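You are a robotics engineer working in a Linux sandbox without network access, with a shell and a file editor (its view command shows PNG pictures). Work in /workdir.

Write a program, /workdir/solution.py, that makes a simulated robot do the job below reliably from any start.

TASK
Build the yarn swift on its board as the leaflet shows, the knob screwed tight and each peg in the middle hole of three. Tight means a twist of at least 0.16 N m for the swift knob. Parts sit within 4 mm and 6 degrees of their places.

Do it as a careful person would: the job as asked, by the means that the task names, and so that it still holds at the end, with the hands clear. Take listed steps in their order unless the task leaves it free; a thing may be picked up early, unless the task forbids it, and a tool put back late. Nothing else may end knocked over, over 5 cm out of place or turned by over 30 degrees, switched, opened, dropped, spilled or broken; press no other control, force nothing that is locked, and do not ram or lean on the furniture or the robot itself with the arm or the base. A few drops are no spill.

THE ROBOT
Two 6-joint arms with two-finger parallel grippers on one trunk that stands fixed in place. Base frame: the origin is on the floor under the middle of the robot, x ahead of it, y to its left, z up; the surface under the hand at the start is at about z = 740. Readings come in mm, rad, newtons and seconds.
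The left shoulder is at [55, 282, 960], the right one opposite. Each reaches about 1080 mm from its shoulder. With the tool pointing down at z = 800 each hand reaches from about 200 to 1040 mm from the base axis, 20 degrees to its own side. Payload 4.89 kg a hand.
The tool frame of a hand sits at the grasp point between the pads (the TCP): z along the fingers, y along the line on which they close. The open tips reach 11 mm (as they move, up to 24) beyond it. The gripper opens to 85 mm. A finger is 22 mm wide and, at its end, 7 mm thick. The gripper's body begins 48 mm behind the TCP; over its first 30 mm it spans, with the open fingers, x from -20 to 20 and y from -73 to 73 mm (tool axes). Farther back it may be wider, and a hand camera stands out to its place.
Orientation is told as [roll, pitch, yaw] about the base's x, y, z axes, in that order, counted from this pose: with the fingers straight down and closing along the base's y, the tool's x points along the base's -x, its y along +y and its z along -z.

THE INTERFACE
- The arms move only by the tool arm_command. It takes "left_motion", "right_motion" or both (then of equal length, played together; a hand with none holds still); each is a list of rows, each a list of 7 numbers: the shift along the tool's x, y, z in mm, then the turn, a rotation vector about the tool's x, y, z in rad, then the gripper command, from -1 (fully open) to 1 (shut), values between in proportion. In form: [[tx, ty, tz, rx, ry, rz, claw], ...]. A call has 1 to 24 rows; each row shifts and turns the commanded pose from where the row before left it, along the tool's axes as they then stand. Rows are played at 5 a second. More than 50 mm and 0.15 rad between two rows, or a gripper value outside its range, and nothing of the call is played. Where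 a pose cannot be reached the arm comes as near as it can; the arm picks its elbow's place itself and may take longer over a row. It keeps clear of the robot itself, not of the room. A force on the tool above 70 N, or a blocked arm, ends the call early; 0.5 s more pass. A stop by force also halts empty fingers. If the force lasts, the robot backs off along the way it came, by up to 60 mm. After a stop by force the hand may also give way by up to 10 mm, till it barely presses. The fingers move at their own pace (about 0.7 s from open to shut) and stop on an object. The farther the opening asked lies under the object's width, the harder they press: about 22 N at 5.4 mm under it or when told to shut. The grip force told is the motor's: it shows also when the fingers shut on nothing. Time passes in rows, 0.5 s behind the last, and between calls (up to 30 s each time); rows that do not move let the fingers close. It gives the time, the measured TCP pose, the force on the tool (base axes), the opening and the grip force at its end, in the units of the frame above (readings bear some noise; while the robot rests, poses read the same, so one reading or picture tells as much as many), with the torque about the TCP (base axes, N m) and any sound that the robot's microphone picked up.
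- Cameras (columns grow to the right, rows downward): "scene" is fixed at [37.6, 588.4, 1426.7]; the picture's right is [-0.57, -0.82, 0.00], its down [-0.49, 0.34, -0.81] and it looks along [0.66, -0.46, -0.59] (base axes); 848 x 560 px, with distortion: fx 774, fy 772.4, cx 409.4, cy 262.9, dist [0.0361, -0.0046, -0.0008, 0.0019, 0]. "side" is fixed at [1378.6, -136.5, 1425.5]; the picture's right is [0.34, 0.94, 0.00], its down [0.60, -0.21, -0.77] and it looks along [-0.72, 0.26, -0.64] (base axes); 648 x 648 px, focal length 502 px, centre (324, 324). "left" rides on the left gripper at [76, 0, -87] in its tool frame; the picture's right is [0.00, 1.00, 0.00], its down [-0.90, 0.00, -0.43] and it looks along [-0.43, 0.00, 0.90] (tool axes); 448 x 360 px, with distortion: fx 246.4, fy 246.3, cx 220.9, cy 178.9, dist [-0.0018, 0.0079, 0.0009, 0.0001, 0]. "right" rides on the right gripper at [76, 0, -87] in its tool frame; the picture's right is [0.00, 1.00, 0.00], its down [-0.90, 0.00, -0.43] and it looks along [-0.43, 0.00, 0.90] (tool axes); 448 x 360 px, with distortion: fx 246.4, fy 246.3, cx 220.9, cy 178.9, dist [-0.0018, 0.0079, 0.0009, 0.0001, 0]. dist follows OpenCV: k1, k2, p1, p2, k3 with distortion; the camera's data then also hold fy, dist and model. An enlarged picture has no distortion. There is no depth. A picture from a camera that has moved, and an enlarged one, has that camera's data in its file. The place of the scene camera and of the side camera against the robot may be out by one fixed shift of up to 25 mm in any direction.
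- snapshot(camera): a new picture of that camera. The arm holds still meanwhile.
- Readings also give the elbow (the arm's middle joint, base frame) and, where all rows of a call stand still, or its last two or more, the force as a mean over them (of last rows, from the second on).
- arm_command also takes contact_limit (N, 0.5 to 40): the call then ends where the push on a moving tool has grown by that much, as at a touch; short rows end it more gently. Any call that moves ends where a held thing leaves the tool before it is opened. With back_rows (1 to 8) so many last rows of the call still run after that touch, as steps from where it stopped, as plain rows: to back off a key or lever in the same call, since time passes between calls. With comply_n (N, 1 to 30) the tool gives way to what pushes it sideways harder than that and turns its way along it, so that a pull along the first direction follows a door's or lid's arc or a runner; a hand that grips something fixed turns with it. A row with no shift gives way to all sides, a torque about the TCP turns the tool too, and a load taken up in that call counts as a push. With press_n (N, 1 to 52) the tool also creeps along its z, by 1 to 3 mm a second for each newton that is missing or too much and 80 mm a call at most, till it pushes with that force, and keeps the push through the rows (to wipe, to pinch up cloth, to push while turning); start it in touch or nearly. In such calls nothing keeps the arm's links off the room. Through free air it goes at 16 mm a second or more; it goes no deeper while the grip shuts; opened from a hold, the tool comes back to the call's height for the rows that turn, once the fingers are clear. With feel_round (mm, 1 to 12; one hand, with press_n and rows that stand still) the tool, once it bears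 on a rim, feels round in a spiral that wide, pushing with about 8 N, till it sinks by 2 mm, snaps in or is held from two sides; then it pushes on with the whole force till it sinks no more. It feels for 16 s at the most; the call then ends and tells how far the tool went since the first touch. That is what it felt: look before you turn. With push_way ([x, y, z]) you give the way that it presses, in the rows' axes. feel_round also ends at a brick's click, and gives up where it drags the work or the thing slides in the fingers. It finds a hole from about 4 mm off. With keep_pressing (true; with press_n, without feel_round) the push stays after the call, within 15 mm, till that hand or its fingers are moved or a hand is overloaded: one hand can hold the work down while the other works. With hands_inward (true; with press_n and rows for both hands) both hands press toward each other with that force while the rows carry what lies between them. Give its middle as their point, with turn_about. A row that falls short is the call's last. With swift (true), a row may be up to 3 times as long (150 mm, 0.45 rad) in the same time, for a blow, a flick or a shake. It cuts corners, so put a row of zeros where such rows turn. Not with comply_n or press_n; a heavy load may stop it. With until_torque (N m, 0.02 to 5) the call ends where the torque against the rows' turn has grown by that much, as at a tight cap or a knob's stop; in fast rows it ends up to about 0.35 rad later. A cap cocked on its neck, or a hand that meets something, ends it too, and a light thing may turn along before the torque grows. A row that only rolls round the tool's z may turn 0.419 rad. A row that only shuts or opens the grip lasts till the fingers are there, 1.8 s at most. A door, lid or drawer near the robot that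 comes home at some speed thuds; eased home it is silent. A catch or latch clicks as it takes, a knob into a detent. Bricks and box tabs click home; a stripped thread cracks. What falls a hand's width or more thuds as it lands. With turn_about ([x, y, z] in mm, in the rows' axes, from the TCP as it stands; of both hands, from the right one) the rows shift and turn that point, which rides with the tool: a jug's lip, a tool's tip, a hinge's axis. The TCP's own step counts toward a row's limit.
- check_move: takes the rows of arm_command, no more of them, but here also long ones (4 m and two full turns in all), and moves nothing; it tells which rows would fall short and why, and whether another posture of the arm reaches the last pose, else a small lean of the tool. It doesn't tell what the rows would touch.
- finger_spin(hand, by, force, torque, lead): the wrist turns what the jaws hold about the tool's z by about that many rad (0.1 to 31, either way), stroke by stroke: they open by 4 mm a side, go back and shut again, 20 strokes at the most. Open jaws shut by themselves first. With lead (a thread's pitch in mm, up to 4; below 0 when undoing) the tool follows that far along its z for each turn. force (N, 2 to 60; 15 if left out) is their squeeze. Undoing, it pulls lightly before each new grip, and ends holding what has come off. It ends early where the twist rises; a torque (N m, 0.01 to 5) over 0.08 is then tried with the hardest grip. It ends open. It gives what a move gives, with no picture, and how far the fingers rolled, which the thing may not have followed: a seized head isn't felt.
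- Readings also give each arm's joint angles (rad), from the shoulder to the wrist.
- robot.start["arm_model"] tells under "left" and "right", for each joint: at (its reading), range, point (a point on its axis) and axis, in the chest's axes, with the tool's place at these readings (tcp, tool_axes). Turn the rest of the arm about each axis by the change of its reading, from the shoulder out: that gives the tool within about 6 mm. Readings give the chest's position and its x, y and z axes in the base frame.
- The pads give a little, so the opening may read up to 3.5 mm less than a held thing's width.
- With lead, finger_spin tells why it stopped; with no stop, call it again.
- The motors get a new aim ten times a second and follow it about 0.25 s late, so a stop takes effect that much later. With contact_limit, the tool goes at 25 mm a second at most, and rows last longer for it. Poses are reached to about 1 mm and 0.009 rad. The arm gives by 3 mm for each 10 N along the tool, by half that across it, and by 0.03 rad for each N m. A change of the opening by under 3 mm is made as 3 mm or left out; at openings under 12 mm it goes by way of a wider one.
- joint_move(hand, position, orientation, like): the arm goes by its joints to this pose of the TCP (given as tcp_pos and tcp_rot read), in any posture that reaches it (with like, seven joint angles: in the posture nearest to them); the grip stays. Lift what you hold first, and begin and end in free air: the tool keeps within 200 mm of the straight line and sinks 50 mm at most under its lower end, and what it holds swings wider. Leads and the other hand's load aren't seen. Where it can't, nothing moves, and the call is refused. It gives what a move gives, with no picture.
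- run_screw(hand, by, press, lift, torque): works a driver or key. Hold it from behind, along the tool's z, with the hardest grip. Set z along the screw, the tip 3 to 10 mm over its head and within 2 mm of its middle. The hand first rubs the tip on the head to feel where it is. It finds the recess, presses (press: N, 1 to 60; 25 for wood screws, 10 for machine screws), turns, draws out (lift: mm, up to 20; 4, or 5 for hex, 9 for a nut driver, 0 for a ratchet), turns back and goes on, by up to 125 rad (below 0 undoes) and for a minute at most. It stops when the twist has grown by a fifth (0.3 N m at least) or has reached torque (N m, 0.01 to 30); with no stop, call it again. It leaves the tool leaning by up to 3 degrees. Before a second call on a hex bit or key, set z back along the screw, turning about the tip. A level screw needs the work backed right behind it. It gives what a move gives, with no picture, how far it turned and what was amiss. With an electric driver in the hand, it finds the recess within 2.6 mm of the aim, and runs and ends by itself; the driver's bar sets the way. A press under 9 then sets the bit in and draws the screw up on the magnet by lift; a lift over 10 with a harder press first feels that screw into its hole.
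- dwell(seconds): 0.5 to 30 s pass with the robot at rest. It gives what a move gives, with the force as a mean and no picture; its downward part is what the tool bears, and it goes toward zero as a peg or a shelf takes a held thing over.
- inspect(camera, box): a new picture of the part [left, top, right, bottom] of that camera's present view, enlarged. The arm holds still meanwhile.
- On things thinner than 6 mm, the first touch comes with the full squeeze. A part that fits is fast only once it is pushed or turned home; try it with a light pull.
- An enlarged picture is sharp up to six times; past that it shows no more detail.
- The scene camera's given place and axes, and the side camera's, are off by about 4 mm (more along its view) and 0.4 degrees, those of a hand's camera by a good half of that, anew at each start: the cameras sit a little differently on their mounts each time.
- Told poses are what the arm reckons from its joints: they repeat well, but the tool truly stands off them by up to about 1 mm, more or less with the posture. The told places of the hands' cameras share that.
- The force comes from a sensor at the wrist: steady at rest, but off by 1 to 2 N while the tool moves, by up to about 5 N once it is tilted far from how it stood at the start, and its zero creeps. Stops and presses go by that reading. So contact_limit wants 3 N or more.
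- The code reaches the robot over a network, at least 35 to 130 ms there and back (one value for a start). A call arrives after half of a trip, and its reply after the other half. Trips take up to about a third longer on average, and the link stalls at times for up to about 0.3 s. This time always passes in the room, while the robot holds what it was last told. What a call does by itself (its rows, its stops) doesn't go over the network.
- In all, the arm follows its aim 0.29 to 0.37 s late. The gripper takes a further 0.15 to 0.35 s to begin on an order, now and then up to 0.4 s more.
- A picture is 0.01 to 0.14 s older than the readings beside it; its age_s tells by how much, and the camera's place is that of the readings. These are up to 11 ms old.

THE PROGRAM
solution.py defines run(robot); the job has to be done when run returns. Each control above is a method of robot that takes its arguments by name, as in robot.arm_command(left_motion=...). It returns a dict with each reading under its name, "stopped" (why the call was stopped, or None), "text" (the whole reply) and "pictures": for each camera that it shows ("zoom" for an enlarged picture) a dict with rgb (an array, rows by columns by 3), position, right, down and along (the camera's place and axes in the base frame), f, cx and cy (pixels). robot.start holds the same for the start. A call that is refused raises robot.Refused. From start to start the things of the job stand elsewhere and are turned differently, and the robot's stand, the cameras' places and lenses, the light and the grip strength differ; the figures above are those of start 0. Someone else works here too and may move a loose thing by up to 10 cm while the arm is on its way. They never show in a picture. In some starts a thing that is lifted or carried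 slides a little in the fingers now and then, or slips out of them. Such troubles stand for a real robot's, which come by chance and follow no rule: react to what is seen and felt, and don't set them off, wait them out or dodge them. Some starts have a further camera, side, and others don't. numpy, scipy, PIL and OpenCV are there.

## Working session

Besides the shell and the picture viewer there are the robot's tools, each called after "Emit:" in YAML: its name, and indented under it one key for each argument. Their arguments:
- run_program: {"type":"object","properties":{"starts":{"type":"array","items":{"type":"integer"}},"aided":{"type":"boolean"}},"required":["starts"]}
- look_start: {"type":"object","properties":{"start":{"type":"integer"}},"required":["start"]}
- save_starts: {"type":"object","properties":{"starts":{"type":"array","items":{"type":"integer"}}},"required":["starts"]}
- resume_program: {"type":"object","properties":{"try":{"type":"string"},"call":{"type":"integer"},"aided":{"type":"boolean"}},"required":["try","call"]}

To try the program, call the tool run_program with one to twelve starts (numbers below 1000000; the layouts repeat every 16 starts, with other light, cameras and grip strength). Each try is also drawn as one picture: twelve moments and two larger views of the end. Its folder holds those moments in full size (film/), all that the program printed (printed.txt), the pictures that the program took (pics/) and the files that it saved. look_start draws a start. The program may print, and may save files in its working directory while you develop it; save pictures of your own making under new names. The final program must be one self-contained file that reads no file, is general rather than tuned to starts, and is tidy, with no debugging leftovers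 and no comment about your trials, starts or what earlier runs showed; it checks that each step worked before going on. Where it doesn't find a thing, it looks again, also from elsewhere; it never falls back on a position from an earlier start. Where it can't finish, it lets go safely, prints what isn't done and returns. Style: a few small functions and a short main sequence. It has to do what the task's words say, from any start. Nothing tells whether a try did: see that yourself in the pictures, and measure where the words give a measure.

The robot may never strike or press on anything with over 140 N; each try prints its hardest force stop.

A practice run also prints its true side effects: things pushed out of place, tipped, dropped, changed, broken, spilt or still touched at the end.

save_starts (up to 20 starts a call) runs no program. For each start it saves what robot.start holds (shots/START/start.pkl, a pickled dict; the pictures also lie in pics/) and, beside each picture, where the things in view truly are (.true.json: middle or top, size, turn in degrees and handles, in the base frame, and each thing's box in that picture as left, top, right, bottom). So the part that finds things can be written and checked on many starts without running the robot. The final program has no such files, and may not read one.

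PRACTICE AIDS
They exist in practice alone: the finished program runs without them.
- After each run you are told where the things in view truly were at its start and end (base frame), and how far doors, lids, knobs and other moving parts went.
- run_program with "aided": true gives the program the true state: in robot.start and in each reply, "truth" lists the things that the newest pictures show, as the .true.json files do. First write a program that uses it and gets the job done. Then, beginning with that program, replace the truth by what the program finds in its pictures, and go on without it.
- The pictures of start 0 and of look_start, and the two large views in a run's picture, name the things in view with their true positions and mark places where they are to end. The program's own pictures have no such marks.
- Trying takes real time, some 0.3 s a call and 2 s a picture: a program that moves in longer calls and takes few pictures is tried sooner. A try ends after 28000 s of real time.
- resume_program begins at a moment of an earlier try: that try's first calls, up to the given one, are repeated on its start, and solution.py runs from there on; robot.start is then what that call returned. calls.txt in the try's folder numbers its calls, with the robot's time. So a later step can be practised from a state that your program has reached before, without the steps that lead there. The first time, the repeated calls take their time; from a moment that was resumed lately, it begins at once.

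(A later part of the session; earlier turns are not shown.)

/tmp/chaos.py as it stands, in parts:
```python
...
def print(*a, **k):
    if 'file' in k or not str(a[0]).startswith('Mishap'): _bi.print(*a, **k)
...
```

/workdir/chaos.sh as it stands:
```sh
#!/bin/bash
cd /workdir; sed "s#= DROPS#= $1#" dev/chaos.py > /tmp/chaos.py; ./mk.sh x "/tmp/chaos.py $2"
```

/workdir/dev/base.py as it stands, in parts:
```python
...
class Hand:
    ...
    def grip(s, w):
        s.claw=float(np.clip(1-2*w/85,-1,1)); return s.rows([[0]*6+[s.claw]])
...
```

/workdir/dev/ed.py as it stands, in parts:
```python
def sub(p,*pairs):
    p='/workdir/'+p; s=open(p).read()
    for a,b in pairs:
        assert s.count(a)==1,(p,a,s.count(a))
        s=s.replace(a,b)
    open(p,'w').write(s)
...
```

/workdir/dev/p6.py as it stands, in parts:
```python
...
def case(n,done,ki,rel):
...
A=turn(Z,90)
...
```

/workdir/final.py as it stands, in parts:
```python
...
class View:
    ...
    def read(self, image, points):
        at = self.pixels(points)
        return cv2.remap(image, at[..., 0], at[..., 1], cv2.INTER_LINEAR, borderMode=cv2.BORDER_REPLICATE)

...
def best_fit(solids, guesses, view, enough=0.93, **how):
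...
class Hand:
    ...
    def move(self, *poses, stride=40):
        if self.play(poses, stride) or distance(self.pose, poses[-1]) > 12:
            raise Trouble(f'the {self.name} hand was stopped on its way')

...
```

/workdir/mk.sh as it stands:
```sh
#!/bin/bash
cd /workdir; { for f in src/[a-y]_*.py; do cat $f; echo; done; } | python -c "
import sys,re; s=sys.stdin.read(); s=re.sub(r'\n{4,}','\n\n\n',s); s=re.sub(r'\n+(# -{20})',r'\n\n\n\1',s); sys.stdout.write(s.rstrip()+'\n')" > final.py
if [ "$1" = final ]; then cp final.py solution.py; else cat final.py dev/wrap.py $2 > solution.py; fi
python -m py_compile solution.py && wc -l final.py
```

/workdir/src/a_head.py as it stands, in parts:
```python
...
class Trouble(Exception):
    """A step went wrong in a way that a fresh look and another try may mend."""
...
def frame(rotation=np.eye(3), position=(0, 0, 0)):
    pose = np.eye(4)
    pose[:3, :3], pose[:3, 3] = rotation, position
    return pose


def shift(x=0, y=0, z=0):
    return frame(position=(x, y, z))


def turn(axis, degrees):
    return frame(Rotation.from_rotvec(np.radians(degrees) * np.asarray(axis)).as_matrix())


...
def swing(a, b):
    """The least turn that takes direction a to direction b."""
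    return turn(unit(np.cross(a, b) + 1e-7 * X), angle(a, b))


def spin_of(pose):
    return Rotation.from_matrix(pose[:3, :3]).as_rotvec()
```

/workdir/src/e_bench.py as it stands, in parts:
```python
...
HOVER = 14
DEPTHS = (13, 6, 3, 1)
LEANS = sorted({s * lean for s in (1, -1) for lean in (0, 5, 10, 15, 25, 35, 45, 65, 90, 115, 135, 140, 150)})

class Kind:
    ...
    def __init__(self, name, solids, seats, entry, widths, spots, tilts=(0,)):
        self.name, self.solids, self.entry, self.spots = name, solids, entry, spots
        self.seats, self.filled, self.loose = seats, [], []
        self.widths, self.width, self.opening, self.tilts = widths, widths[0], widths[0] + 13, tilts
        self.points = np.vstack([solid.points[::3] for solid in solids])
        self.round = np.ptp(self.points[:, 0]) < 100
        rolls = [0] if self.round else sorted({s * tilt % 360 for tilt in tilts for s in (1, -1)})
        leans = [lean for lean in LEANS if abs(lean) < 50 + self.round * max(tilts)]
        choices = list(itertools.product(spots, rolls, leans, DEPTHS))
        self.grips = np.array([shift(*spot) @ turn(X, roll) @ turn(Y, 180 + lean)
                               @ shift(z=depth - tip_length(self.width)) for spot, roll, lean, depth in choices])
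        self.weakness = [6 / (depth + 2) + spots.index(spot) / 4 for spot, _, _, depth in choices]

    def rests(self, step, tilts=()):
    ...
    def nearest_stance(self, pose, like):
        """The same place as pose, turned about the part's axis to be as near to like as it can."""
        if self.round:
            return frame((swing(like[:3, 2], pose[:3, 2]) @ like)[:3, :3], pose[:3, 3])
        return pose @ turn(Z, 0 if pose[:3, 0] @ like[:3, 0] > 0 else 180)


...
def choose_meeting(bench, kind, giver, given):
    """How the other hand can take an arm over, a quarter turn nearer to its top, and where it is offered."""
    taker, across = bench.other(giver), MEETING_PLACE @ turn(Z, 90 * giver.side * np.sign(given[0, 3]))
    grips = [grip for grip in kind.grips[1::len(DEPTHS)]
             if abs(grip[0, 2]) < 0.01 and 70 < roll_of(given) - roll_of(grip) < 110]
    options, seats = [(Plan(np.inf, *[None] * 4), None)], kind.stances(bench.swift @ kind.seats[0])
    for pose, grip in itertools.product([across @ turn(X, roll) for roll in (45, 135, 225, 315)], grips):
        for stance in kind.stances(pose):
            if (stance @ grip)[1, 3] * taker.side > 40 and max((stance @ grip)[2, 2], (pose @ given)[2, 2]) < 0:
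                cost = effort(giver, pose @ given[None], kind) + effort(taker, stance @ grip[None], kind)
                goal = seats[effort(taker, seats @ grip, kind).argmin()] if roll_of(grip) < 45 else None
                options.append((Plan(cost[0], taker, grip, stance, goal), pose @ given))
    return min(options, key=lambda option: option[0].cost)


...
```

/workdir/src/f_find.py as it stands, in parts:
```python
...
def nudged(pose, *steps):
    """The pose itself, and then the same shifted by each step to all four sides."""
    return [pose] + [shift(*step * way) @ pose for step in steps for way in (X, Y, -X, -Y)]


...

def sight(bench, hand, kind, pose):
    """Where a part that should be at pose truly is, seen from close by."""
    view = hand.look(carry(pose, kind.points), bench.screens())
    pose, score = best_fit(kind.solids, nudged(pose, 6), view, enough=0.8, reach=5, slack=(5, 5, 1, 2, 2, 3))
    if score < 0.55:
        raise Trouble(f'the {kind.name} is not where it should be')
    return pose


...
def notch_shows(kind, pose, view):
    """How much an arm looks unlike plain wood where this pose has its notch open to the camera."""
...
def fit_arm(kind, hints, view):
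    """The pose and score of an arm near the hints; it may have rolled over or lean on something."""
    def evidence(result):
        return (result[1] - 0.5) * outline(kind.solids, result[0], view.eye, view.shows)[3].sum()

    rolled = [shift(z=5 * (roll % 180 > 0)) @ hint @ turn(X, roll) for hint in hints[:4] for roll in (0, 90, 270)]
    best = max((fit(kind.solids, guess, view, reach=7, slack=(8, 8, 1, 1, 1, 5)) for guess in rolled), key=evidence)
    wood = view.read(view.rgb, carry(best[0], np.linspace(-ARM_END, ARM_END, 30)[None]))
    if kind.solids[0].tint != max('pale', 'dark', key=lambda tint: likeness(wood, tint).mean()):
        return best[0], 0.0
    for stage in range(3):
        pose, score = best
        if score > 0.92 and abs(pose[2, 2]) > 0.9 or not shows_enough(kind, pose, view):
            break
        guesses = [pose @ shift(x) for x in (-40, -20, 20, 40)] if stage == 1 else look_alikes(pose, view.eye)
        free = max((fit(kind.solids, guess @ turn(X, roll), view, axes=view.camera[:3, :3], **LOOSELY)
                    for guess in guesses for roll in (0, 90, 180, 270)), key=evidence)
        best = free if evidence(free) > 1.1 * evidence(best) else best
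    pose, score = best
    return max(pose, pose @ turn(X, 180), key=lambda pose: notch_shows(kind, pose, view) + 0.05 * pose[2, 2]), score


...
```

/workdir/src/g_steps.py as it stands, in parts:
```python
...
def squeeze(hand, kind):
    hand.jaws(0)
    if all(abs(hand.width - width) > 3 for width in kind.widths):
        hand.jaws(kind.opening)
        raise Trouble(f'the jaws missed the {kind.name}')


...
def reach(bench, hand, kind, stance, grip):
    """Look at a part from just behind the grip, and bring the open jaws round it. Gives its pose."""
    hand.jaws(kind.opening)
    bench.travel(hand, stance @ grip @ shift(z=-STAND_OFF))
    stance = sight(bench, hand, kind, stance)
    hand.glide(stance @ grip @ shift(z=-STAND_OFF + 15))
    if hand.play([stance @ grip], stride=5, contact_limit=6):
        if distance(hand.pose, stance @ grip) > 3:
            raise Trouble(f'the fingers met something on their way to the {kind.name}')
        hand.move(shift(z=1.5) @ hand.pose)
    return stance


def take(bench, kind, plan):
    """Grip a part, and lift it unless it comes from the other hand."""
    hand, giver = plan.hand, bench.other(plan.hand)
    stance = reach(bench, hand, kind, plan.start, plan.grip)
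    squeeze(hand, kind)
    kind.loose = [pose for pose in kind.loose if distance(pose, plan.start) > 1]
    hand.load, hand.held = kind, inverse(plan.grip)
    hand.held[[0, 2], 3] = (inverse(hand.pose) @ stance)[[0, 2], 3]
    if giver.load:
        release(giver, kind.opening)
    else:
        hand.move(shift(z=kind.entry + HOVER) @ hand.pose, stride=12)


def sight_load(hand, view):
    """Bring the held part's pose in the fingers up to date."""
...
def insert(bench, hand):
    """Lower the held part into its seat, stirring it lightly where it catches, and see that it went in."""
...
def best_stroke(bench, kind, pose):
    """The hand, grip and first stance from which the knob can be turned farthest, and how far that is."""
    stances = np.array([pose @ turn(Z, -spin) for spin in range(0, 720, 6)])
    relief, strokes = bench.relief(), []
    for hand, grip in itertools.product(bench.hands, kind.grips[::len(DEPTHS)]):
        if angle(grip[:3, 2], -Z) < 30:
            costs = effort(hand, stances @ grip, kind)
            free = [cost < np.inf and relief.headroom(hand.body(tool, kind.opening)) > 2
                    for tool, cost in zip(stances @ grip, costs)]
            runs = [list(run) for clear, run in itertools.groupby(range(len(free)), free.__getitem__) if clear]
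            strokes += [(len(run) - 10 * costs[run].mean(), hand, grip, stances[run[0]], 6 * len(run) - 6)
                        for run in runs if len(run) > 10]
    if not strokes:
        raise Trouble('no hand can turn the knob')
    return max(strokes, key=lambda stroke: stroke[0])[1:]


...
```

```bash
cd /workdir && grep -v "   cmd" runs/019_start1/log.txt | sed -n 30,110p | cut -c1-200
```

```text
  67.9 > insert left
  67.9 > line_up left
  67.9   fit#21 washer 0.89 [804.7 -39.8 833.7] tilt 0.5 hd -23.6 moved [-0.1  0.1 -0.6] err [ 0.7 -0.8 -0.3] true tilt 2 yaw -112.0
  67.9   fit#21 base 0.98 [805.4 -40.6 752.4] tilt 0.1 hd 0.4 moved [ 0.5 -0.5 -0.2] err [ 0.4 -0.6  0.9] true tilt 0 yaw -90.0 pale [(-90.0, 0)]
  69.4   fit#22 washer 0.92 [805.6 -40.4 823.6] tilt 1.0 hd -23.6 moved [ 0.  -0.   0.1] err [ 0.6 -0.4 -0.4] true tilt 2 yaw -112.0
  69.4   fit#22 base 1.00 [805.4 -40.3 752.5] tilt 0.2 hd 0.3 moved [ 0.   0.3 -0.2] err [ 0.4 -0.3  1. ] true tilt 0 yaw -90.0 pale [(-90.0, 0)]
  70.7   fit#23 washer 0.90 [805.1 -40.3 823.8] tilt 0.1 hd -23.6 moved [-0.  0.  0.] err [ 0.1 -0.3 -0.2] true tilt 1 yaw -112.0
  70.7   fit#23 base 1.00 [805.3 -40.3 752.4] tilt 0.1 hd 0.3 moved [-0.1  0.  -0.3] err [ 0.3 -0.3  0.9] true tilt 0 yaw -90.0 pale [(-90.0, 0)]
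  88.8   fit#24 washer 0.80 [805.3 -40.9 778.7] tilt 0.9 hd -23.6 moved [-0.1 -0.1 -4.8] err [ 0.3  0.1 -0.3] true tilt 0 yaw -114.0
  88.8   fit#24 base 1.00 [805.3 -40.6 752.3] tilt 0.4 hd 0.3 moved [ 0.  -0.3 -0.3] err [0.3 0.4 0.8] true tilt 0 yaw -90.0 pale [(-90.0, 0)]
  88.8 > release left
  91.9   fit#25 washer 0.73 [805.3 -41.  779.1] tilt 1.2 hd 0.1 moved [-0.2 -0.4 -0.2] err [ 0.3 -0.   0.1] true tilt 0 yaw -114.0
  91.9 SAVED 53 [0, 1, 1, 1, 4]
  91.9 > install pale arm
  91.9 > choose pale arm
  91.9   plan right cost 6.3 inlean -0 grip [32.   0.  17.7] from [685.4 -40.9 761.6] tilt 0.4 hd 89.8 to [805.6 -40.6 793.3] tilt 0.4 hd 90.3
  91.9 > take pale arm
 105.3   fit#26 pale 1.00 [684.6 -40.2 761.5] tilt 0.4 hd 89.8 moved [-0.8  0.8 -0. ] err [-0.4 -0.2  0.5] true tilt 0 yaw -90.0
 115.2 ! DROP pale arm at [-60.  -0.  93.]
 119.7 ! LANDED [-119    1    8]/180/-91
 119.7 ! install drop
 119.7 ! MISHAP drop
 119.7 > free_hands
 122.0 > release right
 124.4 > survey
 135.7   fit#28 pale 0.19 [811.9   2.  787.2] tilt 88.3 hd 85.6 moved [ 6.3 42.6 -6.1] err [125.9  41.   26.2] true tilt 180 yaw -91.0
 135.7   fit#29 pale 0.66 [686.5 -41.5 761.7] tilt 179.8 hd 89.0 moved [-0.3 -1.7  0.1] err [ 0.5 -2.5  0.7] true tilt 180 yaw -91.0
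 135.7   fit#30 pale 0.44 [687.6  32.2 761.8] tilt 179.6 hd 89.0 moved [1.1 2.9 0.2] err [ 1.6 71.2  0.8] true tilt 180 yaw -91.0
 135.7   fit#31 pale 0.17 [ 916.9 -492.   754.8] tilt 90.0 hd 176.6 moved [-0.4 -6.4  5.2] err [ 230.9 -453.    -6.2] true tilt 180 yaw -91.0
 135.7   fit#32 dark 0.51 [581.8 -65.9 750.4] tilt 1.3 hd 94.7 moved [-0.2 -1.6  0.8] err [-3.2 -5.9 -9.6] true tilt 20 yaw 95.0
 135.7   fit#33 dark 0.43 [578.5 -25.7 750.1] tilt 1.1 hd 94.7 moved [-0.3 -0.3  0.5] err [-6.5 34.3 -9.9] true tilt 20 yaw 95.0
 135.7   fit#34 dark 0.34 [542.8 230.5 754.6] tilt 89.9 hd 100.9 moved [-1.5 -2.   5. ] err [-42.2 290.5  -5.4] true tilt 20 yaw 95.0
 135.7   fit#35 dark 0.33 [542.3 168.9 754.7] tilt 89.6 hd 90.1 moved [ 6.3 41.5  5.1] err [-42.7 228.9  -5.3] true tilt 20 yaw 95.0
 135.7   fit#36 knob 0.99 [ 895.4 -349.4  768.7] tilt 0.8 hd 0.2 moved [-0.2  7.3  1.9] err [ 1.4 -4.4  0.7] true tilt 0 yaw -118.0
 135.7   fit#37 peg 0.90 [805.6 227.8 796.7] tilt 0.2 hd 0.2 moved [ 0.2 -0.   0.3] err [ 0.6 -2.2 -0.3] true tilt 0 yaw -90.0
 135.7   fit#38 peg 0.87 [735.5 227.8 796.4] tilt 0.1 hd 0.4 moved [2.1 0.3 0.1] err [ 0.5 -2.2 -0.6] true tilt 0 yaw -90.0
 135.7   fit#39 peg 0.95 [ 735.9 -318.2  796.3] tilt 0.6 hd -0.7 moved [ 2.5  0.3 -0.1] err [ 0.9 -8.2 -0.7] true tilt 0 yaw -90.0
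 135.7   fit#40 peg 0.50 [ 824.4 -426.6  749.4] tilt 83.5 hd 11.2 moved [  6.6 -27.5   0.3] err [  19.4 -116.6  -47.6] true tilt 0 yaw -90.0
 135.7   fit#41 peg 0.97 [ 806.6 -318.1  796.3] tilt 0.8 hd -0.3 moved [ 1.2  0.1 -0. ] err [ 1.6 -8.1 -0.7] true tilt 0 yaw -90.0
 135.7   fit#42 peg 0.56 [ 739.8 -433.   749.1] tilt 88.9 hd 0.6 moved [-0.2 -0.5 -0. ] err [   4.8 -123.   -47.9] true tilt 0 yaw -90.0
 135.7   fit#43 peg 0.61 [ 738.2 -373.1  761.2] tilt 90.8 hd -178.4 moved [ 1.5 -3.6  0.1] err [  3.2 -63.1 -35.8] true tilt 0 yaw -90.0
 169.3   fit#45 pale 0.21 [808.2 -53.6 794.9] tilt 17.2 hd 103.6 moved [  2.6 -12.9   1.6] err [122.2 -14.6  33.9] true tilt 180 yaw -91.0
 169.3   fit#46 pale 0.96 [688.6 -39.3 760.9] tilt 163.9 hd 88.9 moved [ 1.8  0.5 -0.7] err [ 2.6 -0.3 -0.1] true tilt 180 yaw -91.0
 169.3   fit#47 dark 0.61 [ 597.6 -178.8  761.6] tilt 0.2 hd 95.0 moved [-0.2 29.5 -0. ] err [  12.6 -118.8    1.6] true tilt 20 yaw 95.0
 169.3   fit#48 peg 0.63 [ 843.6 -359.3  761.3] tilt 90.4 hd -143.6 moved [ 5.  -5.4  0.2] err [ 38.6 -49.3 -35.7] true tilt 0 yaw -90.0
 169.3   fit#49 peg 0.53 [817.6 244.6 773.7] tilt 100.5 hd 141.8 moved [-2.7 -4.4 12.7] err [ 12.6  14.6 -23.3] true tilt 0 yaw -90.0
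 169.3   fit#50 peg 0.64 [ 831.5 -344.   761.3] tilt 88.8 hd 39.0 moved [ 14.1 -16.9   0.2] err [ 26.5 -34.  -35.7] true tilt 0 yaw -90.0
 169.3   fit#51 peg 0.02 [ 729.4 -294.8  761.1] tilt 88.7 hd 24.5 moved [ 2.2 -0.2  0. ] err [ -5.6  15.2 -35.9] true tilt 0 yaw -90.0
 184.7   fit#53 dark 0.51 [584.2 -21.3 748.8] tilt 1.9 hd 95.6 moved [-3.7 40.1 -0.9] err [ -0.8  38.7 -11.2] true tilt 20 yaw 95.0
 184.7   fit#54 dark 0.43 [576.1  54.4 748.7] tilt 1.6 hd 96.3 moved [-2.2  1.8 -1. ] err [ -8.9 114.4 -11.3] true tilt 20 yaw 95.0
 184.7   fit#55 dark 0.52 [ 587.9 -100.7  761. ] tilt 14.9 hd 94.9 moved [-3.6 68.6 -0.6] err [  2.9 -40.7   1. ] true tilt 20 yaw 95.0
 184.7   fit#56 peg 0.64 [ 784.7 -338.4  761.1] tilt 91.9 hd 58.0 moved [ 6.2 -2.1  0. ] err [-20.3 -28.4 -35.9] true tilt 0 yaw -90.0
 184.7   fit#57 peg 0.31 [ 757.1 -323.1  761.2] tilt 89.7 hd -116.9 moved [ 5.7 -1.7  0.1] err [ 22.1 -13.1 -35.8] true tilt 0 yaw -90.0
 203.2   fit#59 dark 0.44 [ 583.4 -142.2  749.5] tilt 0.5 hd 94.1 moved [  1.2 -38.9  -0.2] err [ -1.6 -82.2 -10.5] true tilt 20 yaw 95.0
 203.2   fit#60 dark 0.00 [685.1 -36.3 761.3] tilt 2.4 hd 89.2 moved [-1.7 -5.5 -0.3] err [100.1  23.7   1.3] true tilt 20 yaw 95.0
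 203.2   fit#61 dark 0.43 [587.2  43.5 775.8] tilt 27.7 hd 96.4 moved [14.8 -3.  26.1] err [  2.2 103.5  15.8] true tilt 20 yaw 95.0
 203.2   fit#62 dark 0.56 [ 595.8 -157.3  767. ] tilt 89.1 hd 94.1 moved [ 10.4 -24.   17.4] err [ 10.8 -97.3   7. ] true tilt 20 yaw 95.0
 203.2   fit#63 peg 0.92 [734.6 228.4 796.7] tilt 0.1 hd 1.0 moved [ 1.3 -2.1  0.4] err [-0.4 -1.6 -0.3] true tilt 0 yaw -90.0
 221.2   fit#65 dark 0.64 [579.5 -56.5 754.4] tilt 88.6 hd 94.3 moved [-5.6 25.9  4.8] err [-5.5  3.5 -5.6] true tilt 20 yaw 95.0
 221.2   fit#66 dark 0.63 [577.6 -33.  754.4] tilt 91.5 hd 94.3 moved [-4.2  1.4  4.8] err [-7.4 27.  -5.6] true tilt 20 yaw 95.0
 221.2   fit#67 dark 0.39 [ 542.  -219.5  754.6] tilt 89.9 hd 89.7 moved [4.1 1.1 5. ] err [ -43.  -159.5   -5.4] true tilt 20 yaw 95.0
 221.2   fit#68 dark 0.52 [ 592.2 -180.1  766.4] tilt 87.7 hd 94.4 moved [-5.5  4.1  4.8] err [   7.2 -120.1    6.4] true tilt 20 yaw 95.0
 232.7   fit#70 dark 0.98 [584.5 -60.9 759.6] tilt 15.6 hd 94.9 moved [-3.5 -2.6 10. ] err [-0.5 -0.9 -0.4] true tilt 20 yaw 95.0
 232.7 SAVED 129 [0, 1, 1, 1, 4]
 232.7 > install pale arm
 232.7 > choose pale arm
 232.7 > drag pale arm
 232.7 > choose_slide pale arm
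 232.7   slide [-12.   0.   0.]
 251.5 > survey
 262.4   fit#72 pale 0.15 [804.3 -39.9 798.3] tilt 89.6 hd 87.6 moved [-1.2  0.7  5. ] err [128.3  -0.9  37.3] true tilt 180 yaw -91.0
 262.4   fit#73 pale 0.70 [677.6 -38.8 761.2] tilt 176.7 hd 88.8 moved [-0.3  1.1 -0.5] err [1.6 0.2 0.2] true tilt 180 yaw -91.0
 262.4   fit#74 pale 0.56 [680.   41.2 757.3] tilt 172.8 hd 88.8 moved [  2.7 -30.   -4.4] err [ 4.  80.2 -3.7] true tilt 180 yaw -91.0
 262.4   fit#75 knob 0.38 [753.8 463.3 755. ] tilt 66.3 hd -22.7 moved [3.7 4.7 0.1] err [-140.2  808.3  -13. ] true tilt 0 yaw -118.0
 262.4   fit#76 knob 0.29 [605.   93.3 768.7] tilt 3.8 hd 0.1 moved [2.9 1.5 0. ] err [-289.   438.3    0.7] true tilt 0 yaw -118.0
 262.4   fit#77 knob 0.40 [989.2 130.1 754.9] tilt 66.1 hd -71.0 moved [3.3 0.3 0. ] err [ 95.2 475.1 -13.1] true tilt 0 yaw -118.0
 262.4   fit#78 knob 0.37 [ 789.4 -105.5  788.9] tilt 64.4 hd -92.8 moved [21.2 -3.2  0. ] err [-104.6  239.5   20.9] true tilt 0 yaw -118.0
 262.4   fit#79 peg 0.95 [806.8 231.7 796.3] tilt 0.4 hd 0.2 moved [-1.5 -2.2 -0. ] err [ 1.8  1.7 -0.7] true tilt 0 yaw -90.0
 262.4   fit#80 peg 0.95 [736.2 231.3 796.4] tilt 0.4 hd -0.6 moved [-0.1 -2.1  0. ] err [ 1.2  1.3 -0.6] true tilt 0 yaw -90.0
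 262.4   fit#81 peg 0.63 [750.9 260.1 761.1] tilt 90.5 hd 151.0 moved [ -3.2 -12.5   0. ] err [ 15.9  30.1 -35.9] true tilt 0 yaw -90.0
 262.4   fit#82 peg 0.59 [832.3 265.  761.2] tilt 91.5 hd 144.6 moved [3.1 4.  0.1] err [ 27.3  35.  -35.8] true tilt 0 yaw -90.0
```

```bash
cd /workdir && grep -v "   cmd" runs/019_start4/log.txt | sed -n 30,140p | cut -c1-200; grep -B12 -A3 "jaws missed" runs/019_start13/log.txt | head -40 | cut -c1-220
```

```text
  63.7   fit#23 washer 1.00 [909.3 324.7 756.4] tilt 1.2 hd 10.6 moved [-3.1  1.5 -0.2] err [ 0.3 -0.3 -0.6] true tilt 0 yaw -80.0
  70.8 > put left
  75.9 > insert left
  75.9 > line_up left
  75.9   fit#24 washer 0.87 [854.2 108.7 833.1] tilt 0.0 hd -11.9 moved [ 0.4 -0.2 -0.4] err [ 0.2 -0.3 -0.9] true tilt 2 yaw -103.0
  75.9   fit#24 base 0.98 [854.8 109.3 751.8] tilt 0.3 hd 0.1 moved [ 0.5 -0.1  0.1] err [-0.2 -0.7  0.3] true tilt 0 yaw -90.0 pale [(-90.0, 0)]
  77.4   fit#25 washer 0.88 [855.5 109.4 823.3] tilt 0.5 hd -11.9 moved [ 0.1 -0.  -0.2] err [ 0.5 -0.6 -1.7] true tilt 2 yaw -103.0
  77.4   fit#25 base 1.00 [854.9 109.2 751.9] tilt 0.3 hd 0.0 moved [ 0.1 -0.1  0.1] err [-0.1 -0.8  0.4] true tilt 0 yaw -90.0 pale [(-90.0, 0)]
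  78.6   fit#26 washer 0.91 [854.5 109.5 823.1] tilt 0.5 hd -11.9 moved [ 0.  -0.  -0.1] err [ 0.5 -0.5 -1.9] true tilt 2 yaw -103.0
  78.6   fit#26 base 1.00 [854.8 109.3 751.8] tilt 0.4 hd -0.1 moved [-0.   0.1  0.1] err [-0.2 -0.7  0.3] true tilt 0 yaw -90.0 pale [(-90.0, 0)]
  79.8   fit#27 washer 0.90 [855.5 108.7 822.5] tilt 0.7 hd -11.9 moved [ 0. -0. -0.] err [ 0.5 -0.3 -1.5] true tilt 2 yaw -103.0
  79.8   fit#27 base 1.00 [854.9 109.3 751.8] tilt 0.4 hd -0.1 moved [0.1 0.  0.1] err [-0.1 -0.7  0.3] true tilt 0 yaw -90.0 pale [(-90.0, 0)]
  86.4   fit#28 washer 0.89 [855.5 109.2 777.1] tilt 6.0 hd -11.9 moved [ 0.9 -0.3 -1.6] err [ 1.5 -0.8 -2.9] true tilt 2 yaw -103.0
  86.4   fit#28 base 1.00 [854.5 109.5 751.7] tilt 0.6 hd -0.1 moved [-0.4  0.1 -0. ] err [-0.5 -0.5  0.2] true tilt 0 yaw -90.0 pale [(-90.0, 0)]
  86.4 > release left
  89.4   fit#29 washer 0.75 [854.1 109.5 778.5] tilt 0.7 hd -0.1 moved [-0.8  0.  -0.2] err [ 0.1 -0.5 -0.5] true tilt 0 yaw -102.0
  89.4 SAVED 55 [0, 1, 1, 1, 4]
  89.4 > install pale arm
  89.4 > choose pale arm
  89.4   plan left cost 6.5 inlean -0 grip [32.   0.  17.7] from [737.  108.3 760.5] tilt 0.1 hd -90.2 to [855.  109.4 792.7] tilt 0.6 hd -90.1
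  89.4 > take pale arm
  96.4   fit#30 pale 1.00 [734.1 109.5 760.6] tilt 0.2 hd -90.1 moved [-2.9  1.2  0.1] err [-0.9 -0.5 -0.4] true tilt 0 yaw -90.0
 107.0 ! DROP pale arm at [-45.  -0.  93.]
 111.5 ! LANDED [-121   -1    9]/180/-90
 111.5 ! install drop
 111.5 ! MISHAP drop
 111.5 > free_hands
 112.8 > release left
 116.3 > survey
 127.2   fit#32 pale 0.32 [849.  101.1 838.3] tilt 82.9 hd 83.2 moved [-6.  -8.3 45.6] err [116.   -6.9  77.3] true tilt 180 yaw -90.0
 127.2   fit#33 pale 0.65 [734.3 108.9 760.6] tilt 179.0 hd 89.8 moved [-2.   1.6 -0.1] err [ 1.3  0.9 -0.4] true tilt 180 yaw -90.0
 127.2   fit#34 pale 0.57 [734.1  47.9 762.4] tilt 175.8 hd 89.8 moved [ 0.6 48.6  1.7] err [  1.1 -60.1   1.4] true tilt 180 yaw -90.0
 127.2   fit#35 pale 0.08 [1075.3 -312.5  753.8] tilt 90.0 hd 160.8 moved [-0.5 -6.2  5. ] err [ 342.3 -420.5   -7.2] true tilt 180 yaw -90.0
 127.2   fit#36 dark 0.66 [676.4 110.8 760.9] tilt 0.5 hd 89.7 moved [0.1 0.6 0.2] err [ 1.4  0.8 -0.1] true tilt 0 yaw -90.0
 127.2   fit#37 dark 0.38 [676.3  30.3 760.9] tilt 0.5 hd 89.7 moved [-0.1  1.1  0.1] err [  1.3 -79.7  -0.1] true tilt 0 yaw -90.0
 127.2   fit#38 dark 0.37 [675.9 -39.2 760.7] tilt 0.2 hd 89.8 moved [ -0.5 -38.4  -0. ] err [   0.9 -149.2   -0.3] true tilt 0 yaw -90.0
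 127.2   fit#39 knob 0.96 [920.6 -40.4 767.7] tilt 0.3 hd -0.2 moved [ 1.1  2.1 -0.1] err [ 0.6 -0.4 -0.3] true tilt 0 yaw -90.0
 127.2   fit#40 peg 0.94 [ 785.3 -159.8  795.5] tilt 0.2 hd 0.7 moved [ 0.7 -0.2  0.1] err [ 0.3  0.2 -1.5] true tilt 0 yaw -90.0
 127.2   fit#41 peg 0.91 [ 855.6 -160.   795.7] tilt 0.1 hd -0.0 moved [-1.  -0.4  0.2] err [ 0.6  0.  -1.3] true tilt 0 yaw -90.0
 127.2   fit#42 peg 0.99 [787.5 385.9 795.5] tilt 1.0 hd 0.1 moved [ 0.6 -0.4  0. ] err [ 2.5  5.9 -1.5] true tilt 0 yaw -90.0
 127.2   fit#43 peg 0.99 [858.2 385.7 795.5] tilt 1.2 hd 0.0 moved [-0.7 -0.7  0. ] err [ 3.2  5.7 -1.5] true tilt 0 yaw -90.0
 158.5   fit#45 pale 0.24 [851.  122.8 809.3] tilt 73.5 hd 90.4 moved [-4.  13.4 16.5] err [118.   14.8  48.3] true tilt 180 yaw -90.0
 158.5   fit#46 pale 0.88 [734.1 106.9 760.7] tilt 179.8 hd 89.8 moved [-2.2 -0.3 -0. ] err [ 1.1 -1.1 -0.3] true tilt 180 yaw -90.0
 158.5   fit#47 dark 0.99 [676.1 108.8 760.5] tilt 0.4 hd 89.8 moved [-0.2  1.6 -0.2] err [ 1.1 -1.2 -0.5] true tilt 0 yaw -90.0
 158.5 SAVED 92 [0, 1, 1, 1, 4]
 158.5 > install pale arm
 158.5 > choose pale arm
 158.5   plan left cost 6.6 inlean -180 grip [ 32.   -0.  -17.7] from [734.1 106.9 760.7] tilt 179.8 hd -90.2 to None
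 158.5 > take pale arm
 186.0   fit#48 pale 1.00 [732.4 108.5 760.7] tilt 179.8 hd -90.0 moved [-1.7  1.6 -0. ] err [-0.6  0.5 -0.3] true tilt 180 yaw -90.0
 200.6 > take pale arm
 207.4   fit#49 pale 0.92 [590.3  -1.4 929.9] tilt 135.3 hd 89.7 moved [ 0.3 -1.4 -0.1] err [ 1.3 -0.4 -0.1] true tilt 135 yaw 90.0
 212.5 > release left
 227.2 > take pale arm
 233.3   fit#50 pale 0.91 [588.3  -0.4 929.8] tilt 44.8 hd -90.4 moved [-1.7 -0.4 -0.2] err [-1.7 -0.4 -0.2] true tilt 45 yaw 90.0
 238.5 > release right
 246.0 ! DROP pale arm at [-146.  -60.  144.]
 250.5 ! LANDED [-172  -62   27]/0/91
 250.5 ! install drop
 250.5 ! MISHAP drop
 250.5 > free_hands
 251.8 > release left
 255.3 > release right
 257.7 > survey
 269.2   fit#52 pale 0.12 [853.7 113.9 797.7] tilt 89.3 hd 87.6 moved [-1.3  4.5  5. ] err [171.7  66.9  18.7] true tilt 0 yaw 91.0
 269.2   fit#53 pale 0.50 [684.4  89.4 761.3] tilt 1.4 hd 91.3 moved [-3.9  0.2  0.5] err [  2.4  42.4 -17.7] true tilt 0 yaw 91.0
 269.2   fit#54 pale 0.25 [686.  272.9 765.8] tilt 90.0 hd 90.6 moved [3.9 6.7 5. ] err [  4.  225.9 -13.2] true tilt 0 yaw 91.0
 269.2   fit#55 pale 0.37 [682.6 156.  761.2] tilt 178.5 hd 91.0 moved [ 0.4 -2.2  0.5] err [  0.6 109.  -17.8] true tilt 0 yaw 91.0
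 269.2   fit#56 dark 0.00 [669.  254.  765.7] tilt 90.0 hd 90.4 moved [ -4.  -45.1   4.9] err [ -6.  144.    4.7] true tilt 0 yaw -90.0
 269.2   fit#57 dark 0.00 [668.6 145.1 765.7] tilt 89.9 hd 21.4 moved [ 1.3 -1.1  5. ] err [-6.4 35.1  4.7] true tilt 0 yaw -90.0
 269.2   fit#58 knob 0.99 [920.3 -40.3 767.4] tilt 0.6 hd -0.7 moved [ 0.8 -0.8 -0.4] err [ 0.3 -0.3 -0.6] true tilt 0 yaw -90.0
 269.2   fit#59 peg 0.97 [785.9 380.3 795.3] tilt 0.6 hd -1.3 moved [-1.  -3.  -0.1] err [ 0.9  0.3 -1.7] true tilt 0 yaw -90.0
 269.2   fit#60 peg 0.95 [856.  380.1 795.3] tilt 0.6 hd -0.8 moved [ 0.  -0.3 -0.1] err [ 1.   0.1 -1.7] true tilt 0 yaw -90.0
 269.2   fit#61 peg 0.63 [800.  407.2 760.2] tilt 89.3 hd 149.5 moved [ -4.9 -12.2   0. ] err [ 15.   27.2 -36.8] true tilt 0 yaw -90.0
 269.2   fit#62 peg 0.66 [881.  410.1 760.3] tilt 88.4 hd 138.5 moved [ 1.  -0.4  0.1] err [ 26.   30.1 -36.7] true tilt 0 yaw -90.0
 269.2   fit#63 peg 0.64 [799.9 407.1 760.2] tilt 89.5 hd 149.4 moved [ 1.  -0.2  0. ] err [ 14.9  27.1 -36.8] true tilt 0 yaw -90.0
 269.2   fit#64 peg 0.32 [865.2 392.8 760.2] tilt 89.2 hd -41.8 moved [3.2 9.4 0. ] err [ 10.2  12.8 -36.8] true tilt 0 yaw -90.0
 290.5   fit#66 pale 0.27 [863.5 127.7 791.9] tilt 81.8 hd 91.9 moved [ 8.5 18.3 -0.8] err [181.5  80.7  12.9] true tilt 0 yaw 91.0
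 290.5   fit#67 pale 0.66 [683.   45.5 778.3] tilt 0.6 hd 90.4 moved [-5.4 -4.7 17.5] err [ 1.  -1.5 -0.7] true tilt 0 yaw 91.0
 290.5   fit#68 pale 0.41 [ 683.9 -119.6  765.7] tilt 89.9 hd 90.4 moved [-7.7 40.2  5. ] err [   1.9 -166.6  -13.3] true tilt 0 yaw 91.0
 290.5   fit#69 pale 0.53 [689.7  15.5 766.8] tilt 86.4 hd 90.5 moved [1.2 4.3 6.1] err [  7.7 -31.5 -12.2] true tilt 0 yaw 91.0
 290.5   fit#70 dark 0.00 [670.2 109.7 765.4] tilt 90.7 hd 90.1 moved [-3.1 -0.5  4.7] err [-4.8 -0.3  4.4] true tilt 0 yaw -90.0
 290.5   fit#71 dark 0.00 [670.8 -47.2 765.7] tilt 90.5 hd 90.2 moved [ -5.6 -43.4   5. ] err [  -4.2 -157.2    4.7] true tilt 0 yaw -90.0
 290.5   fit#72 dark 0.23 [667.3 211.6 765.7] tilt 90.2 hd 86.6 moved [-2.8 -0.6  4.9] err [ -7.7 101.6   4.7] true tilt 0 yaw -90.0
 290.5   fit#73 dark 0.35 [673.5 292.7 765.7] tilt 89.5 hd 88.3 moved [-5.6 -3.5  5. ] err [ -1.5 182.7   4.7] true tilt 0 yaw -90.0
 290.5   fit#74 peg 0.97 [ 857.9 -164.2  795.3] tilt 1.4 hd -0.1 moved [ 1.2 -1.6 -0.1] err [ 2.9 -4.2 -1.7] true tilt 0 yaw -90.0
 290.5   fit#75 peg 0.67 [ 786.9 -163.6  795.4] tilt 1.6 hd -0.2 moved [-0.7  2.1 -0.1] err [ 1.9 -3.6 -1.6] true tilt 0 yaw -90.0
 290.5   fit#76 peg 0.50 [ 898.8 -203.1  760.2] tilt 90.9 hd -135.3 moved [ 12.1 -10.6   0.1] err [ 43.8 -43.1 -36.8] true tilt 0 yaw -90.0
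 290.5   fit#77 peg 0.48 [ 898.4 -202.8  760.2] tilt 90.1 hd -135.2 moved [-21.4  22.7   0. ] err [ 43.4 -42.8 -36.8] true tilt 0 yaw -90.0
 290.5   fit#78 peg 0.58 [882.6 406.9 772.3] tilt 89.4 hd -41.8 moved [-12.3 -12.6  12.2] err [ 27.6  26.9 -24.7] true tilt 0 yaw -90.0
 307.5   fit#80 pale 0.20 [856.8 111.1 797.7] tilt 89.4 hd 87.9 moved [1.8 1.6 5. ] err [174.8  64.1  18.7] true tilt 0 yaw 91.0
 307.5   fit#81 pale 0.97 [683.   45.4 778.5] tilt 0.4 hd 90.4 moved [-5.4 -7.8 17.8] err [ 1.  -1.6 -0.5] true tilt 0 yaw 91.0
 307.5   fit#82 dark 0.44 [670.2 287.2 765.6] tilt 89.1 hd 90.2 moved [-5.9 -0.   4.9] err [ -4.8 177.2   4.6] true tilt 0 yaw -90.0
 307.5   fit#83 dark 0.00 [670.6 152.3 765.7] tilt 90.4 hd 90.1 moved [-5.7 -5.9  5. ] err [-4.4 42.3  4.7] true tilt 0 yaw -90.0
 307.5   fit#84 dark 0.00 [671.  -43.9 765.8] tilt 90.2 hd 90.3 moved [ -5.5 -43.1   5.1] err [  -4.  -153.9    4.8] true tilt 0 yaw -90.0
 307.5   fit#85 dark 0.33 [661.1 220.2 765.7] tilt 90.4 hd 89.0 moved [-3.1 -1.   4.9] err [-13.9 110.2   4.7] true tilt 0 yaw -90.0
 307.5   fit#86 peg 0.97 [ 787.1 -163.3  795.5] tilt 0.8 hd 0.6 moved [-0.5 -0.7  0.1] err [ 2.1 -3.3 -1.5] true tilt 0 yaw -90.0
 326.1   fit#88 dark 0.00 [669.3 109.  765.7] tilt 90.5 hd 90.4 moved [-4.  -1.2  5. ] err [-5.7 -1.   4.7] true tilt 0 yaw -90.0
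 326.1   fit#89 dark 0.00 [668.6 213.7 765.6] tilt 90.5 hd 90.3 moved [-4.5  1.5  4.9] err [ -6.4 103.7   4.6] true tilt 0 yaw -90.0
 326.1   fit#90 dark 0.00 [673.9 302.3 765.7] tilt 89.9 hd 88.2 moved [3.9 3.1 5. ] err [ -1.1 192.3   4.7] true tilt 0 yaw -90.0
 339.4   fit#92 dark 0.00 [671.1 -68.6 765.7] tilt 90.2 hd 90.1 moved [-2.4  1.2  5. ] err [  -3.9 -178.6    4.7] true tilt 0 yaw -90.0
 339.4   fit#93 dark 0.00 [670.9  45.  765.7] tilt 90.0 hd 90.1 moved [-2.5 -2.2  5. ] err [ -4.1 -65.    4.7] true tilt 0 yaw -90.0
 352.1   fit#95 dark 0.00 [669.  109.  765.6] tilt 91.1 hd 90.3 moved [-4.3 -1.2  4.9] err [-6.  -1.   4.6] true tilt 0 yaw -90.0
 352.1   fit#96 dark 0.00 [670.1 -35.9 765.8] tilt 90.8 hd 90.4 moved [-6.5 33.9  5. ] err [  -4.9 -145.9    4.8] true tilt 0 yaw -90.0
 352.1   fit#97 dark 0.00 [669.8 -10.6 765.8] tilt 90.9 hd 90.4 moved [-6.6 -6.8  5. ] err [  -5.2 -120.6    4.8] true tilt 0 yaw -90.0
 352.1   fit#98 dark 0.00 [668.3 212.6 765.8] tilt 92.1 hd 90.2 moved [-1.9 -2.6  5. ] err [ -6.7 102.6   4.8] true tilt 0 yaw -90.0
 364.6   fit#100 dark 0.00 [676.4 109.  760.6] tilt 0.3 hd 90.1 moved [ 0.1 -1.2 -0.1] err [ 1.4 -1.  -0.4] true tilt 0 yaw -90.0
 364.6   fit#101 dark 0.00 [671.5 -29.6 765.7] tilt 90.7 hd 90.2 moved [ -4.9 -25.8   5. ] err [  -3.5 -139.6    4.7] true tilt 0 yaw -90.0
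 377.4   fit#103 dark 0.56 [637.1 174.4 861.8] tilt 69.1 hd 84.6 moved [ 50.8  52.3 113.1] err [-37.9  64.4 100.8] true tilt 0 yaw -90.0
 377.4   fit#104 dark 0.00 [670.8 262.8 765.8] tilt 90.0 hd 91.0 moved [ -2.3 -36.4   5. ] err [ -4.2 152.8   4.8] true tilt 0 yaw -90.0
 377.4   fit#105 dark 0.49 [592.1 -51.6 753.5] tilt 91.0 hd 90.4 moved [  5.7 -32.7   4.8] err [ -82.9 -161.6   -7.5] true tilt 0 yaw -90.0
  43.0 SAVED 29 [1, 1, 1, 1, 4]
  43.0 > install washer
  43.0 > choose washer
  43.0   plan left cost 5.8 inlean -0 grip [-0.   0.  19.5] from [722.8  92.3 757.3] tilt 1.5 hd 37.7 to [704.2 -41.  779.5] tilt 0.0 hd -24.4
  43.0 > take washer
  46.9    cmd l 2  [724.4, 263.5, 971.8] w 53.1 f [-0.3, 0.1, 0.4] mz 0.0 q4 1.46 q7 1.13  
  50.0    cmd l 12  [723.7, 93.9, 821.8] w 53.1 f [-0.1, 0.2, -0.3] mz 0.01 q4 1.35 q7 0.92  
  50.0   fit#20 washer 1.00 [724.1  93.4 757. ] tilt 1.5 hd 37.8 moved [ 1.3  1.1 -0.3] err [ 0.1 -0.6  0. ] true tilt 0 yaw -38.0
  51.2    cmd l 2  [725.6, 94.8, 806.8] w 53.1 f [-0.5, 0.6, 0.0] mz 0.02 q4 1.35 q7 0.92  
  53.5    cmd l 8 {'contact_limit': 6} [723.9, 94.1, 776.6] w 53.1 f [0.0, 0.4, -0.1] mz 0.0 q4 1.37 q7 0.93  
  55.4    cmd l 2  [723.9, 94.1, 776.7] w 0.0 f [0.1, 0.4, 0.0] mz 0.0 q4 1.37 q7 0.93  
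  57.3    cmd l 2  [723.9, 94.1, 776.7] w 53.5 f [0.1, 0.4, -0.1] mz 0.0 q4 1.37 q7 0.93  
  57.3 ! take the jaws missed the washer
  57.3 ! install the jaws missed the washer
  57.3 ! MISHAP the jaws missed the washer
  57.3 > free_hands
  58.6    cmd l 2  [723.9, 94.1, 776.7] w 53.5 f [0.0, 0.2, -0.1] mz 0.01 q4 1.37 q7 0.93  
  58.6 > release left
```

```bash
cd /workdir && cat dev/ed.py && python - <<'E'
import sys; sys.path.insert(0,'dev')
from ed import *
sub('src/a_head.py','''def spin_of(pose):''','''def moved_onto(pose, like, axis):
    """The place of pose and one of its axes, turned about that axis to be as near to like as it can."""
    return frame((swing(like[:3, axis], pose[:3, axis]) @ like)[:3, :3], pose[:3, 3])


def spin_of(pose):''')
sub('src/e_bench.py','''            return frame((swing(like[:3, 2], pose[:3, 2]) @ like)[:3, :3], pose[:3, 3])
''','''            return moved_onto(pose, like, 2)
''')
sub('src/e_bench.py','''DEPTHS = (13, 6, 3, 1)
''','')
sub('src/e_bench.py','''        choices = list(itertools.product(spots, rolls, leans, DEPTHS))
''','''        depths = [13, 6, 3, 1] if self.round else [13, 6, 3, 1, -5]
        choices = list(itertools.product(spots, rolls, leans, depths))
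''')
sub('src/e_bench.py','''        self.weakness = [6 / (depth + 2) + spots.index(spot) / 4 for spot, _, _, depth in choices]
''','''        self.weakness = [6 / max(depth + 2, 0.2) + spots.index(spot) / 4 for spot, _, _, depth in choices]
        self.depths = np.array([depth for *_, depth in choices])
''')
sub('src/e_bench.py','kind.grips[1::len(DEPTHS)]','kind.grips[kind.depths == 6]')
sub('src/g_steps.py','kind.grips[::len(DEPTHS)]','kind.grips[kind.depths == 13]')
sub('src/f_find.py','''def sight(bench, hand, kind, pose):''','''def sight(bench, hand, kind, pose, rolls=()):''')
sub('src/f_find.py','''    pose, score = best_fit(kind.solids, nudged(pose, 6), view, enough=0.8, reach=5, slack=(5, 5, 1, 2, 2, 3))
''','''    guesses = nudged(pose, 6) + [pose @ turn(X, roll) for roll in rolls]
    pose, score = best_fit(kind.solids, guesses, view, enough=0.8, reach=5, slack=(5, 5, 1, 2, 2, 3))
''')
sub('src/f_find.py','''    return max(pose, pose @ turn(X, 180), key=lambda pose: notch_shows(kind, pose, view) + 0.05 * pose[2, 2]), score
''','''    pose = max(pose, pose @ turn(X, 180), key=lambda pose: notch_shows(kind, pose, view) + 0.05 * pose[2, 2])
    return pose @ turn(X, 45 - (np.degrees(np.arctan2(pose[2, 1], pose[2, 2])) + 45) % 90), score
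''')
sub('src/f_find.py','''    """The pose and score of an arm near the hints; it may have rolled over or lean on something."""''',
'''    """The pose, to the nearest face, and score of an arm near the hints; it may have rolled over or lean."""''')
sub('src/g_steps.py','''    stance = sight(bench, hand, kind, stance)
    hand.glide''','''    seen = sight(bench, hand, kind, stance, () if kind.round else (20, -20, 40, -40))
    stance = moved_onto(seen, stance, 2 if kind.round else 0)
    hand.glide''')
sub('src/g_steps.py','''    if all(abs(hand.width - width) > 3 for width in kind.widths):
''','''    if not min(kind.widths) - 3 < hand.width < kind.width + 6:
''')
sub('src/g_steps.py','''        hand.move(shift(z=kind.entry + HOVER) @ hand.pose, stride=12)
''','''        hand.move(shift(z=kind.entry + HOVER) @ hand.pose, stride=12)
    if abs(hand.width - kind.widths[0 if abs(plan.grip[1, 1]) > 0.5 else 1]) > 2:
        raise Trouble(f'the {kind.name} is not held squarely')
''')
E
grep -h -A1 "w [0-9.]* f" runs/013*/log.txt | awk '/> put/{print prev} {prev=$0}' | grep -o " w [0-9.]*" | sort | uniq -c | sort -k3 -n | head -60
```

```text
def sub(p,*pairs):
    p='/workdir/'+p; s=open(p).read()
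    for a,b in pairs:
        assert s.count(a)==1,(p,a,s.count(a))
        s=s.replace(a,b)
    open(p,'w').write(s)
def between(p,a,b,new):
    p='/workdir/'+p; s=open(p).read(); i=s.index(a); j=s.index(b,i) if b else len(s)
    open(p,'w').write(s[:i]+new+s[j:])
      2  w 17.2
      4  w 17.5
     10  w 17.6
     16  w 17.7
      1  w 18.0
      9  w 27.9
      8  w 28.1
      1  w 31.3
      1  w 31.4
      1  w 31.5
      4  w 31.6
      1  w 31.7
      1  w 39.7
      1  w 40.0
      2  w 40.3
      3  w 40.9
      1  w 41.0Traceback (most recent call last):
  File "<stdin>", line 3, in <module>
  File "/workdir/dev/ed.py", line 3, in sub
    for a,b in pairs:
        ^^^
ValueError: too many values to unpack (expected 2)
```

```bash
cd /workdir && cat > dev/ed.py <<'E'
def sub(p,*pairs):
    if isinstance(pairs[0],str): pairs=list(zip(pairs[::2],pairs[1::2]))
    p='/workdir/'+p; s=open(p).read()
    for a,b in pairs:
        assert s.count(a)==1,(p,a,s.count(a))
        s=s.replace(a,b)
    open(p,'w').write(s)
def between(p,a,b,new):
    p='/workdir/'+p; s=open(p).read(); i=s.index(a); j=s.index(b,i) if b else len(s)
    open(p,'w').write(s[:i]+new+s[j:])
E
python - <<'E'
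import sys; sys.path.insert(0,'dev')
from ed import *
sub('src/a_head.py','''def spin_of(pose):''','''def moved_onto(pose, like, axis):
    """The place of pose and one of its axes, turned about that axis to be as near to like as it can."""
    return frame((swing(like[:3, axis], pose[:3, axis]) @ like)[:3, :3], pose[:3, 3])


def spin_of(pose):''')
sub('src/e_bench.py','''            return frame((swing(like[:3, 2], pose[:3, 2]) @ like)[:3, :3], pose[:3, 3])
''','''            return moved_onto(pose, like, 2)
''')
sub('src/e_bench.py','''DEPTHS = (13, 6, 3, 1)
''','')
sub('src/e_bench.py','''        choices = list(itertools.product(spots, rolls, leans, DEPTHS))
''','''        depths = [13, 6, 3, 1] if self.round else [13, 6, 3, 1, -5]
        choices = list(itertools.product(spots, rolls, leans, depths))
''')
sub('src/e_bench.py','''        self.weakness = [6 / (depth + 2) + spots.index(spot) / 4 for spot, _, _, depth in choices]
''','''        self.weakness = [6 / max(depth + 2, 0.2) + spots.index(spot) / 4 for spot, _, _, depth in choices]
        self.depths = np.array([depth for *_, depth in choices])
''')
sub('src/e_bench.py','kind.grips[1::len(DEPTHS)]','kind.grips[kind.depths == 6]')
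sub('src/g_steps.py','kind.grips[::len(DEPTHS)]','kind.grips[kind.depths == 13]')
sub('src/f_find.py','''def sight(bench, hand, kind, pose):''','''def sight(bench, hand, kind, pose, rolls=()):''')
sub('src/f_find.py','''    pose, score = best_fit(kind.solids, nudged(pose, 6), view, enough=0.8, reach=5, slack=(5, 5, 1, 2, 2, 3))
''','''    guesses = nudged(pose, 6) + [pose @ turn(X, roll) for roll in rolls]
    pose, score = best_fit(kind.solids, guesses, view, enough=0.8, reach=5, slack=(5, 5, 1, 2, 2, 3))
''')
sub('src/f_find.py','''    return max(pose, pose @ turn(X, 180), key=lambda pose: notch_shows(kind, pose, view) + 0.05 * pose[2, 2]), score
''','''    pose = max(pose, pose @ turn(X, 180), key=lambda pose: notch_shows(kind, pose, view) + 0.05 * pose[2, 2])
    return pose @ turn(X, 45 - (np.degrees(np.arctan2(pose[2, 1], pose[2, 2])) + 45) % 90), score
''')
sub('src/f_find.py','''    """The pose and score of an arm near the hints; it may have rolled over or lean on something."""''',
'''    """The pose, to the nearest face, and score of an arm near the hints; it may have rolled over or lean."""''')
sub('src/g_steps.py','''    stance = sight(bench, hand, kind, stance)
    hand.glide''','''    seen = sight(bench, hand, kind, stance, () if kind.round else (20, -20, 40, -40))
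    stance = moved_onto(seen, stance, 2 if kind.round else 0)
    hand.glide''')
sub('src/g_steps.py','''    if all(abs(hand.width - width) > 3 for width in kind.widths):
''','''    if not min(kind.widths) - 3 < hand.width < kind.width + 6:
''')
sub('src/g_steps.py','''        hand.move(shift(z=kind.entry + HOVER) @ hand.pose, stride=12)
''','''        hand.move(shift(z=kind.entry + HOVER) @ hand.pose, stride=12)
    if abs(hand.width - kind.widths[0 if abs(plan.grip[1, 1]) > 0.5 else 1]) > 2.5:
        raise Trouble(f'the {kind.name} is not held squarely')
''')
E
export OMP_NUM_THREADS=1 OPENBLAS_NUM_THREADS=1; cd dev; python - <<'E'
from p6 import *
for r in (10,-20,100,170,200,-50):
    p=turn(Z,33)@turn(X,r); q=p@turn(X,45-(np.degrees(np.arctan2(p[2,1],p[2,2]))+45)%90); print(r,np.degrees(np.arctan2(q[2,1],q[2,2])))
case(12,2,2,shift(-230,10,-3)@A); case(12,2,2,shift(-220,10,7.5)@turn(Z,95)); case(12,1,1,shift(-150,10,9)@A);case(12,1,1,shift(-105,10,9)@A); case(12,1,1,shift(27,0,36)@A@turn(X,180)); case(12,1,1,shift(20,0,38)@A@turn(X,90))
E
```

```text
10 -2.9616007373534124e-16
-20 -7.64774805987667e-17
100 90.0
170 -180.0
200 -179.99999999999997
-50 -90.0
12 dark arm [-230.   10.   -3.]  right cost 34.5 grip [32.  0. 29.] lean  0 roll  -60 str 517 -> [ 0.  0. 41.] (2s)
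12 dark arm [-220.   10.    8.]  right cost 6.0 grip [-45.   0.  21.] lean  0 roll  -72 str 479 -> [ 0.  0. 41.] (1s)
12 pale arm [-150.   10.    9.]  slide [17. -5.  0.] lean  0 roll    6 str 544 (2s) right cost 7.4 grip [32.  0. 23.] lean  0 roll  -64 str 591 -> [ 0.  0. 41.] (1s)
12 pale arm [-105.   10.    9.]  left cost 8.1 grip [-48.   0.  17.] lean 10 roll   70 str 581 -> [ 0.  0. 41.] (1s)
12 pale arm [27.  0. 36.]  right cost 6.5 grip [ 32.  -0. -21.] lean  0 roll  -70 str 726 -> None (3s)
12 pale arm [20.  0. 38.]  right cost 6.0 grip [32. 18. -0.] lean  0 roll  -69 str 720 -> None (4s)
```

```bash
cd /workdir && ./chaos.sh "{'pale arm':3,'dark arm':3,'until':'knob','range':(0,0.9),'seed':2,'patience':1}"
```

```text
1281 final.py
```

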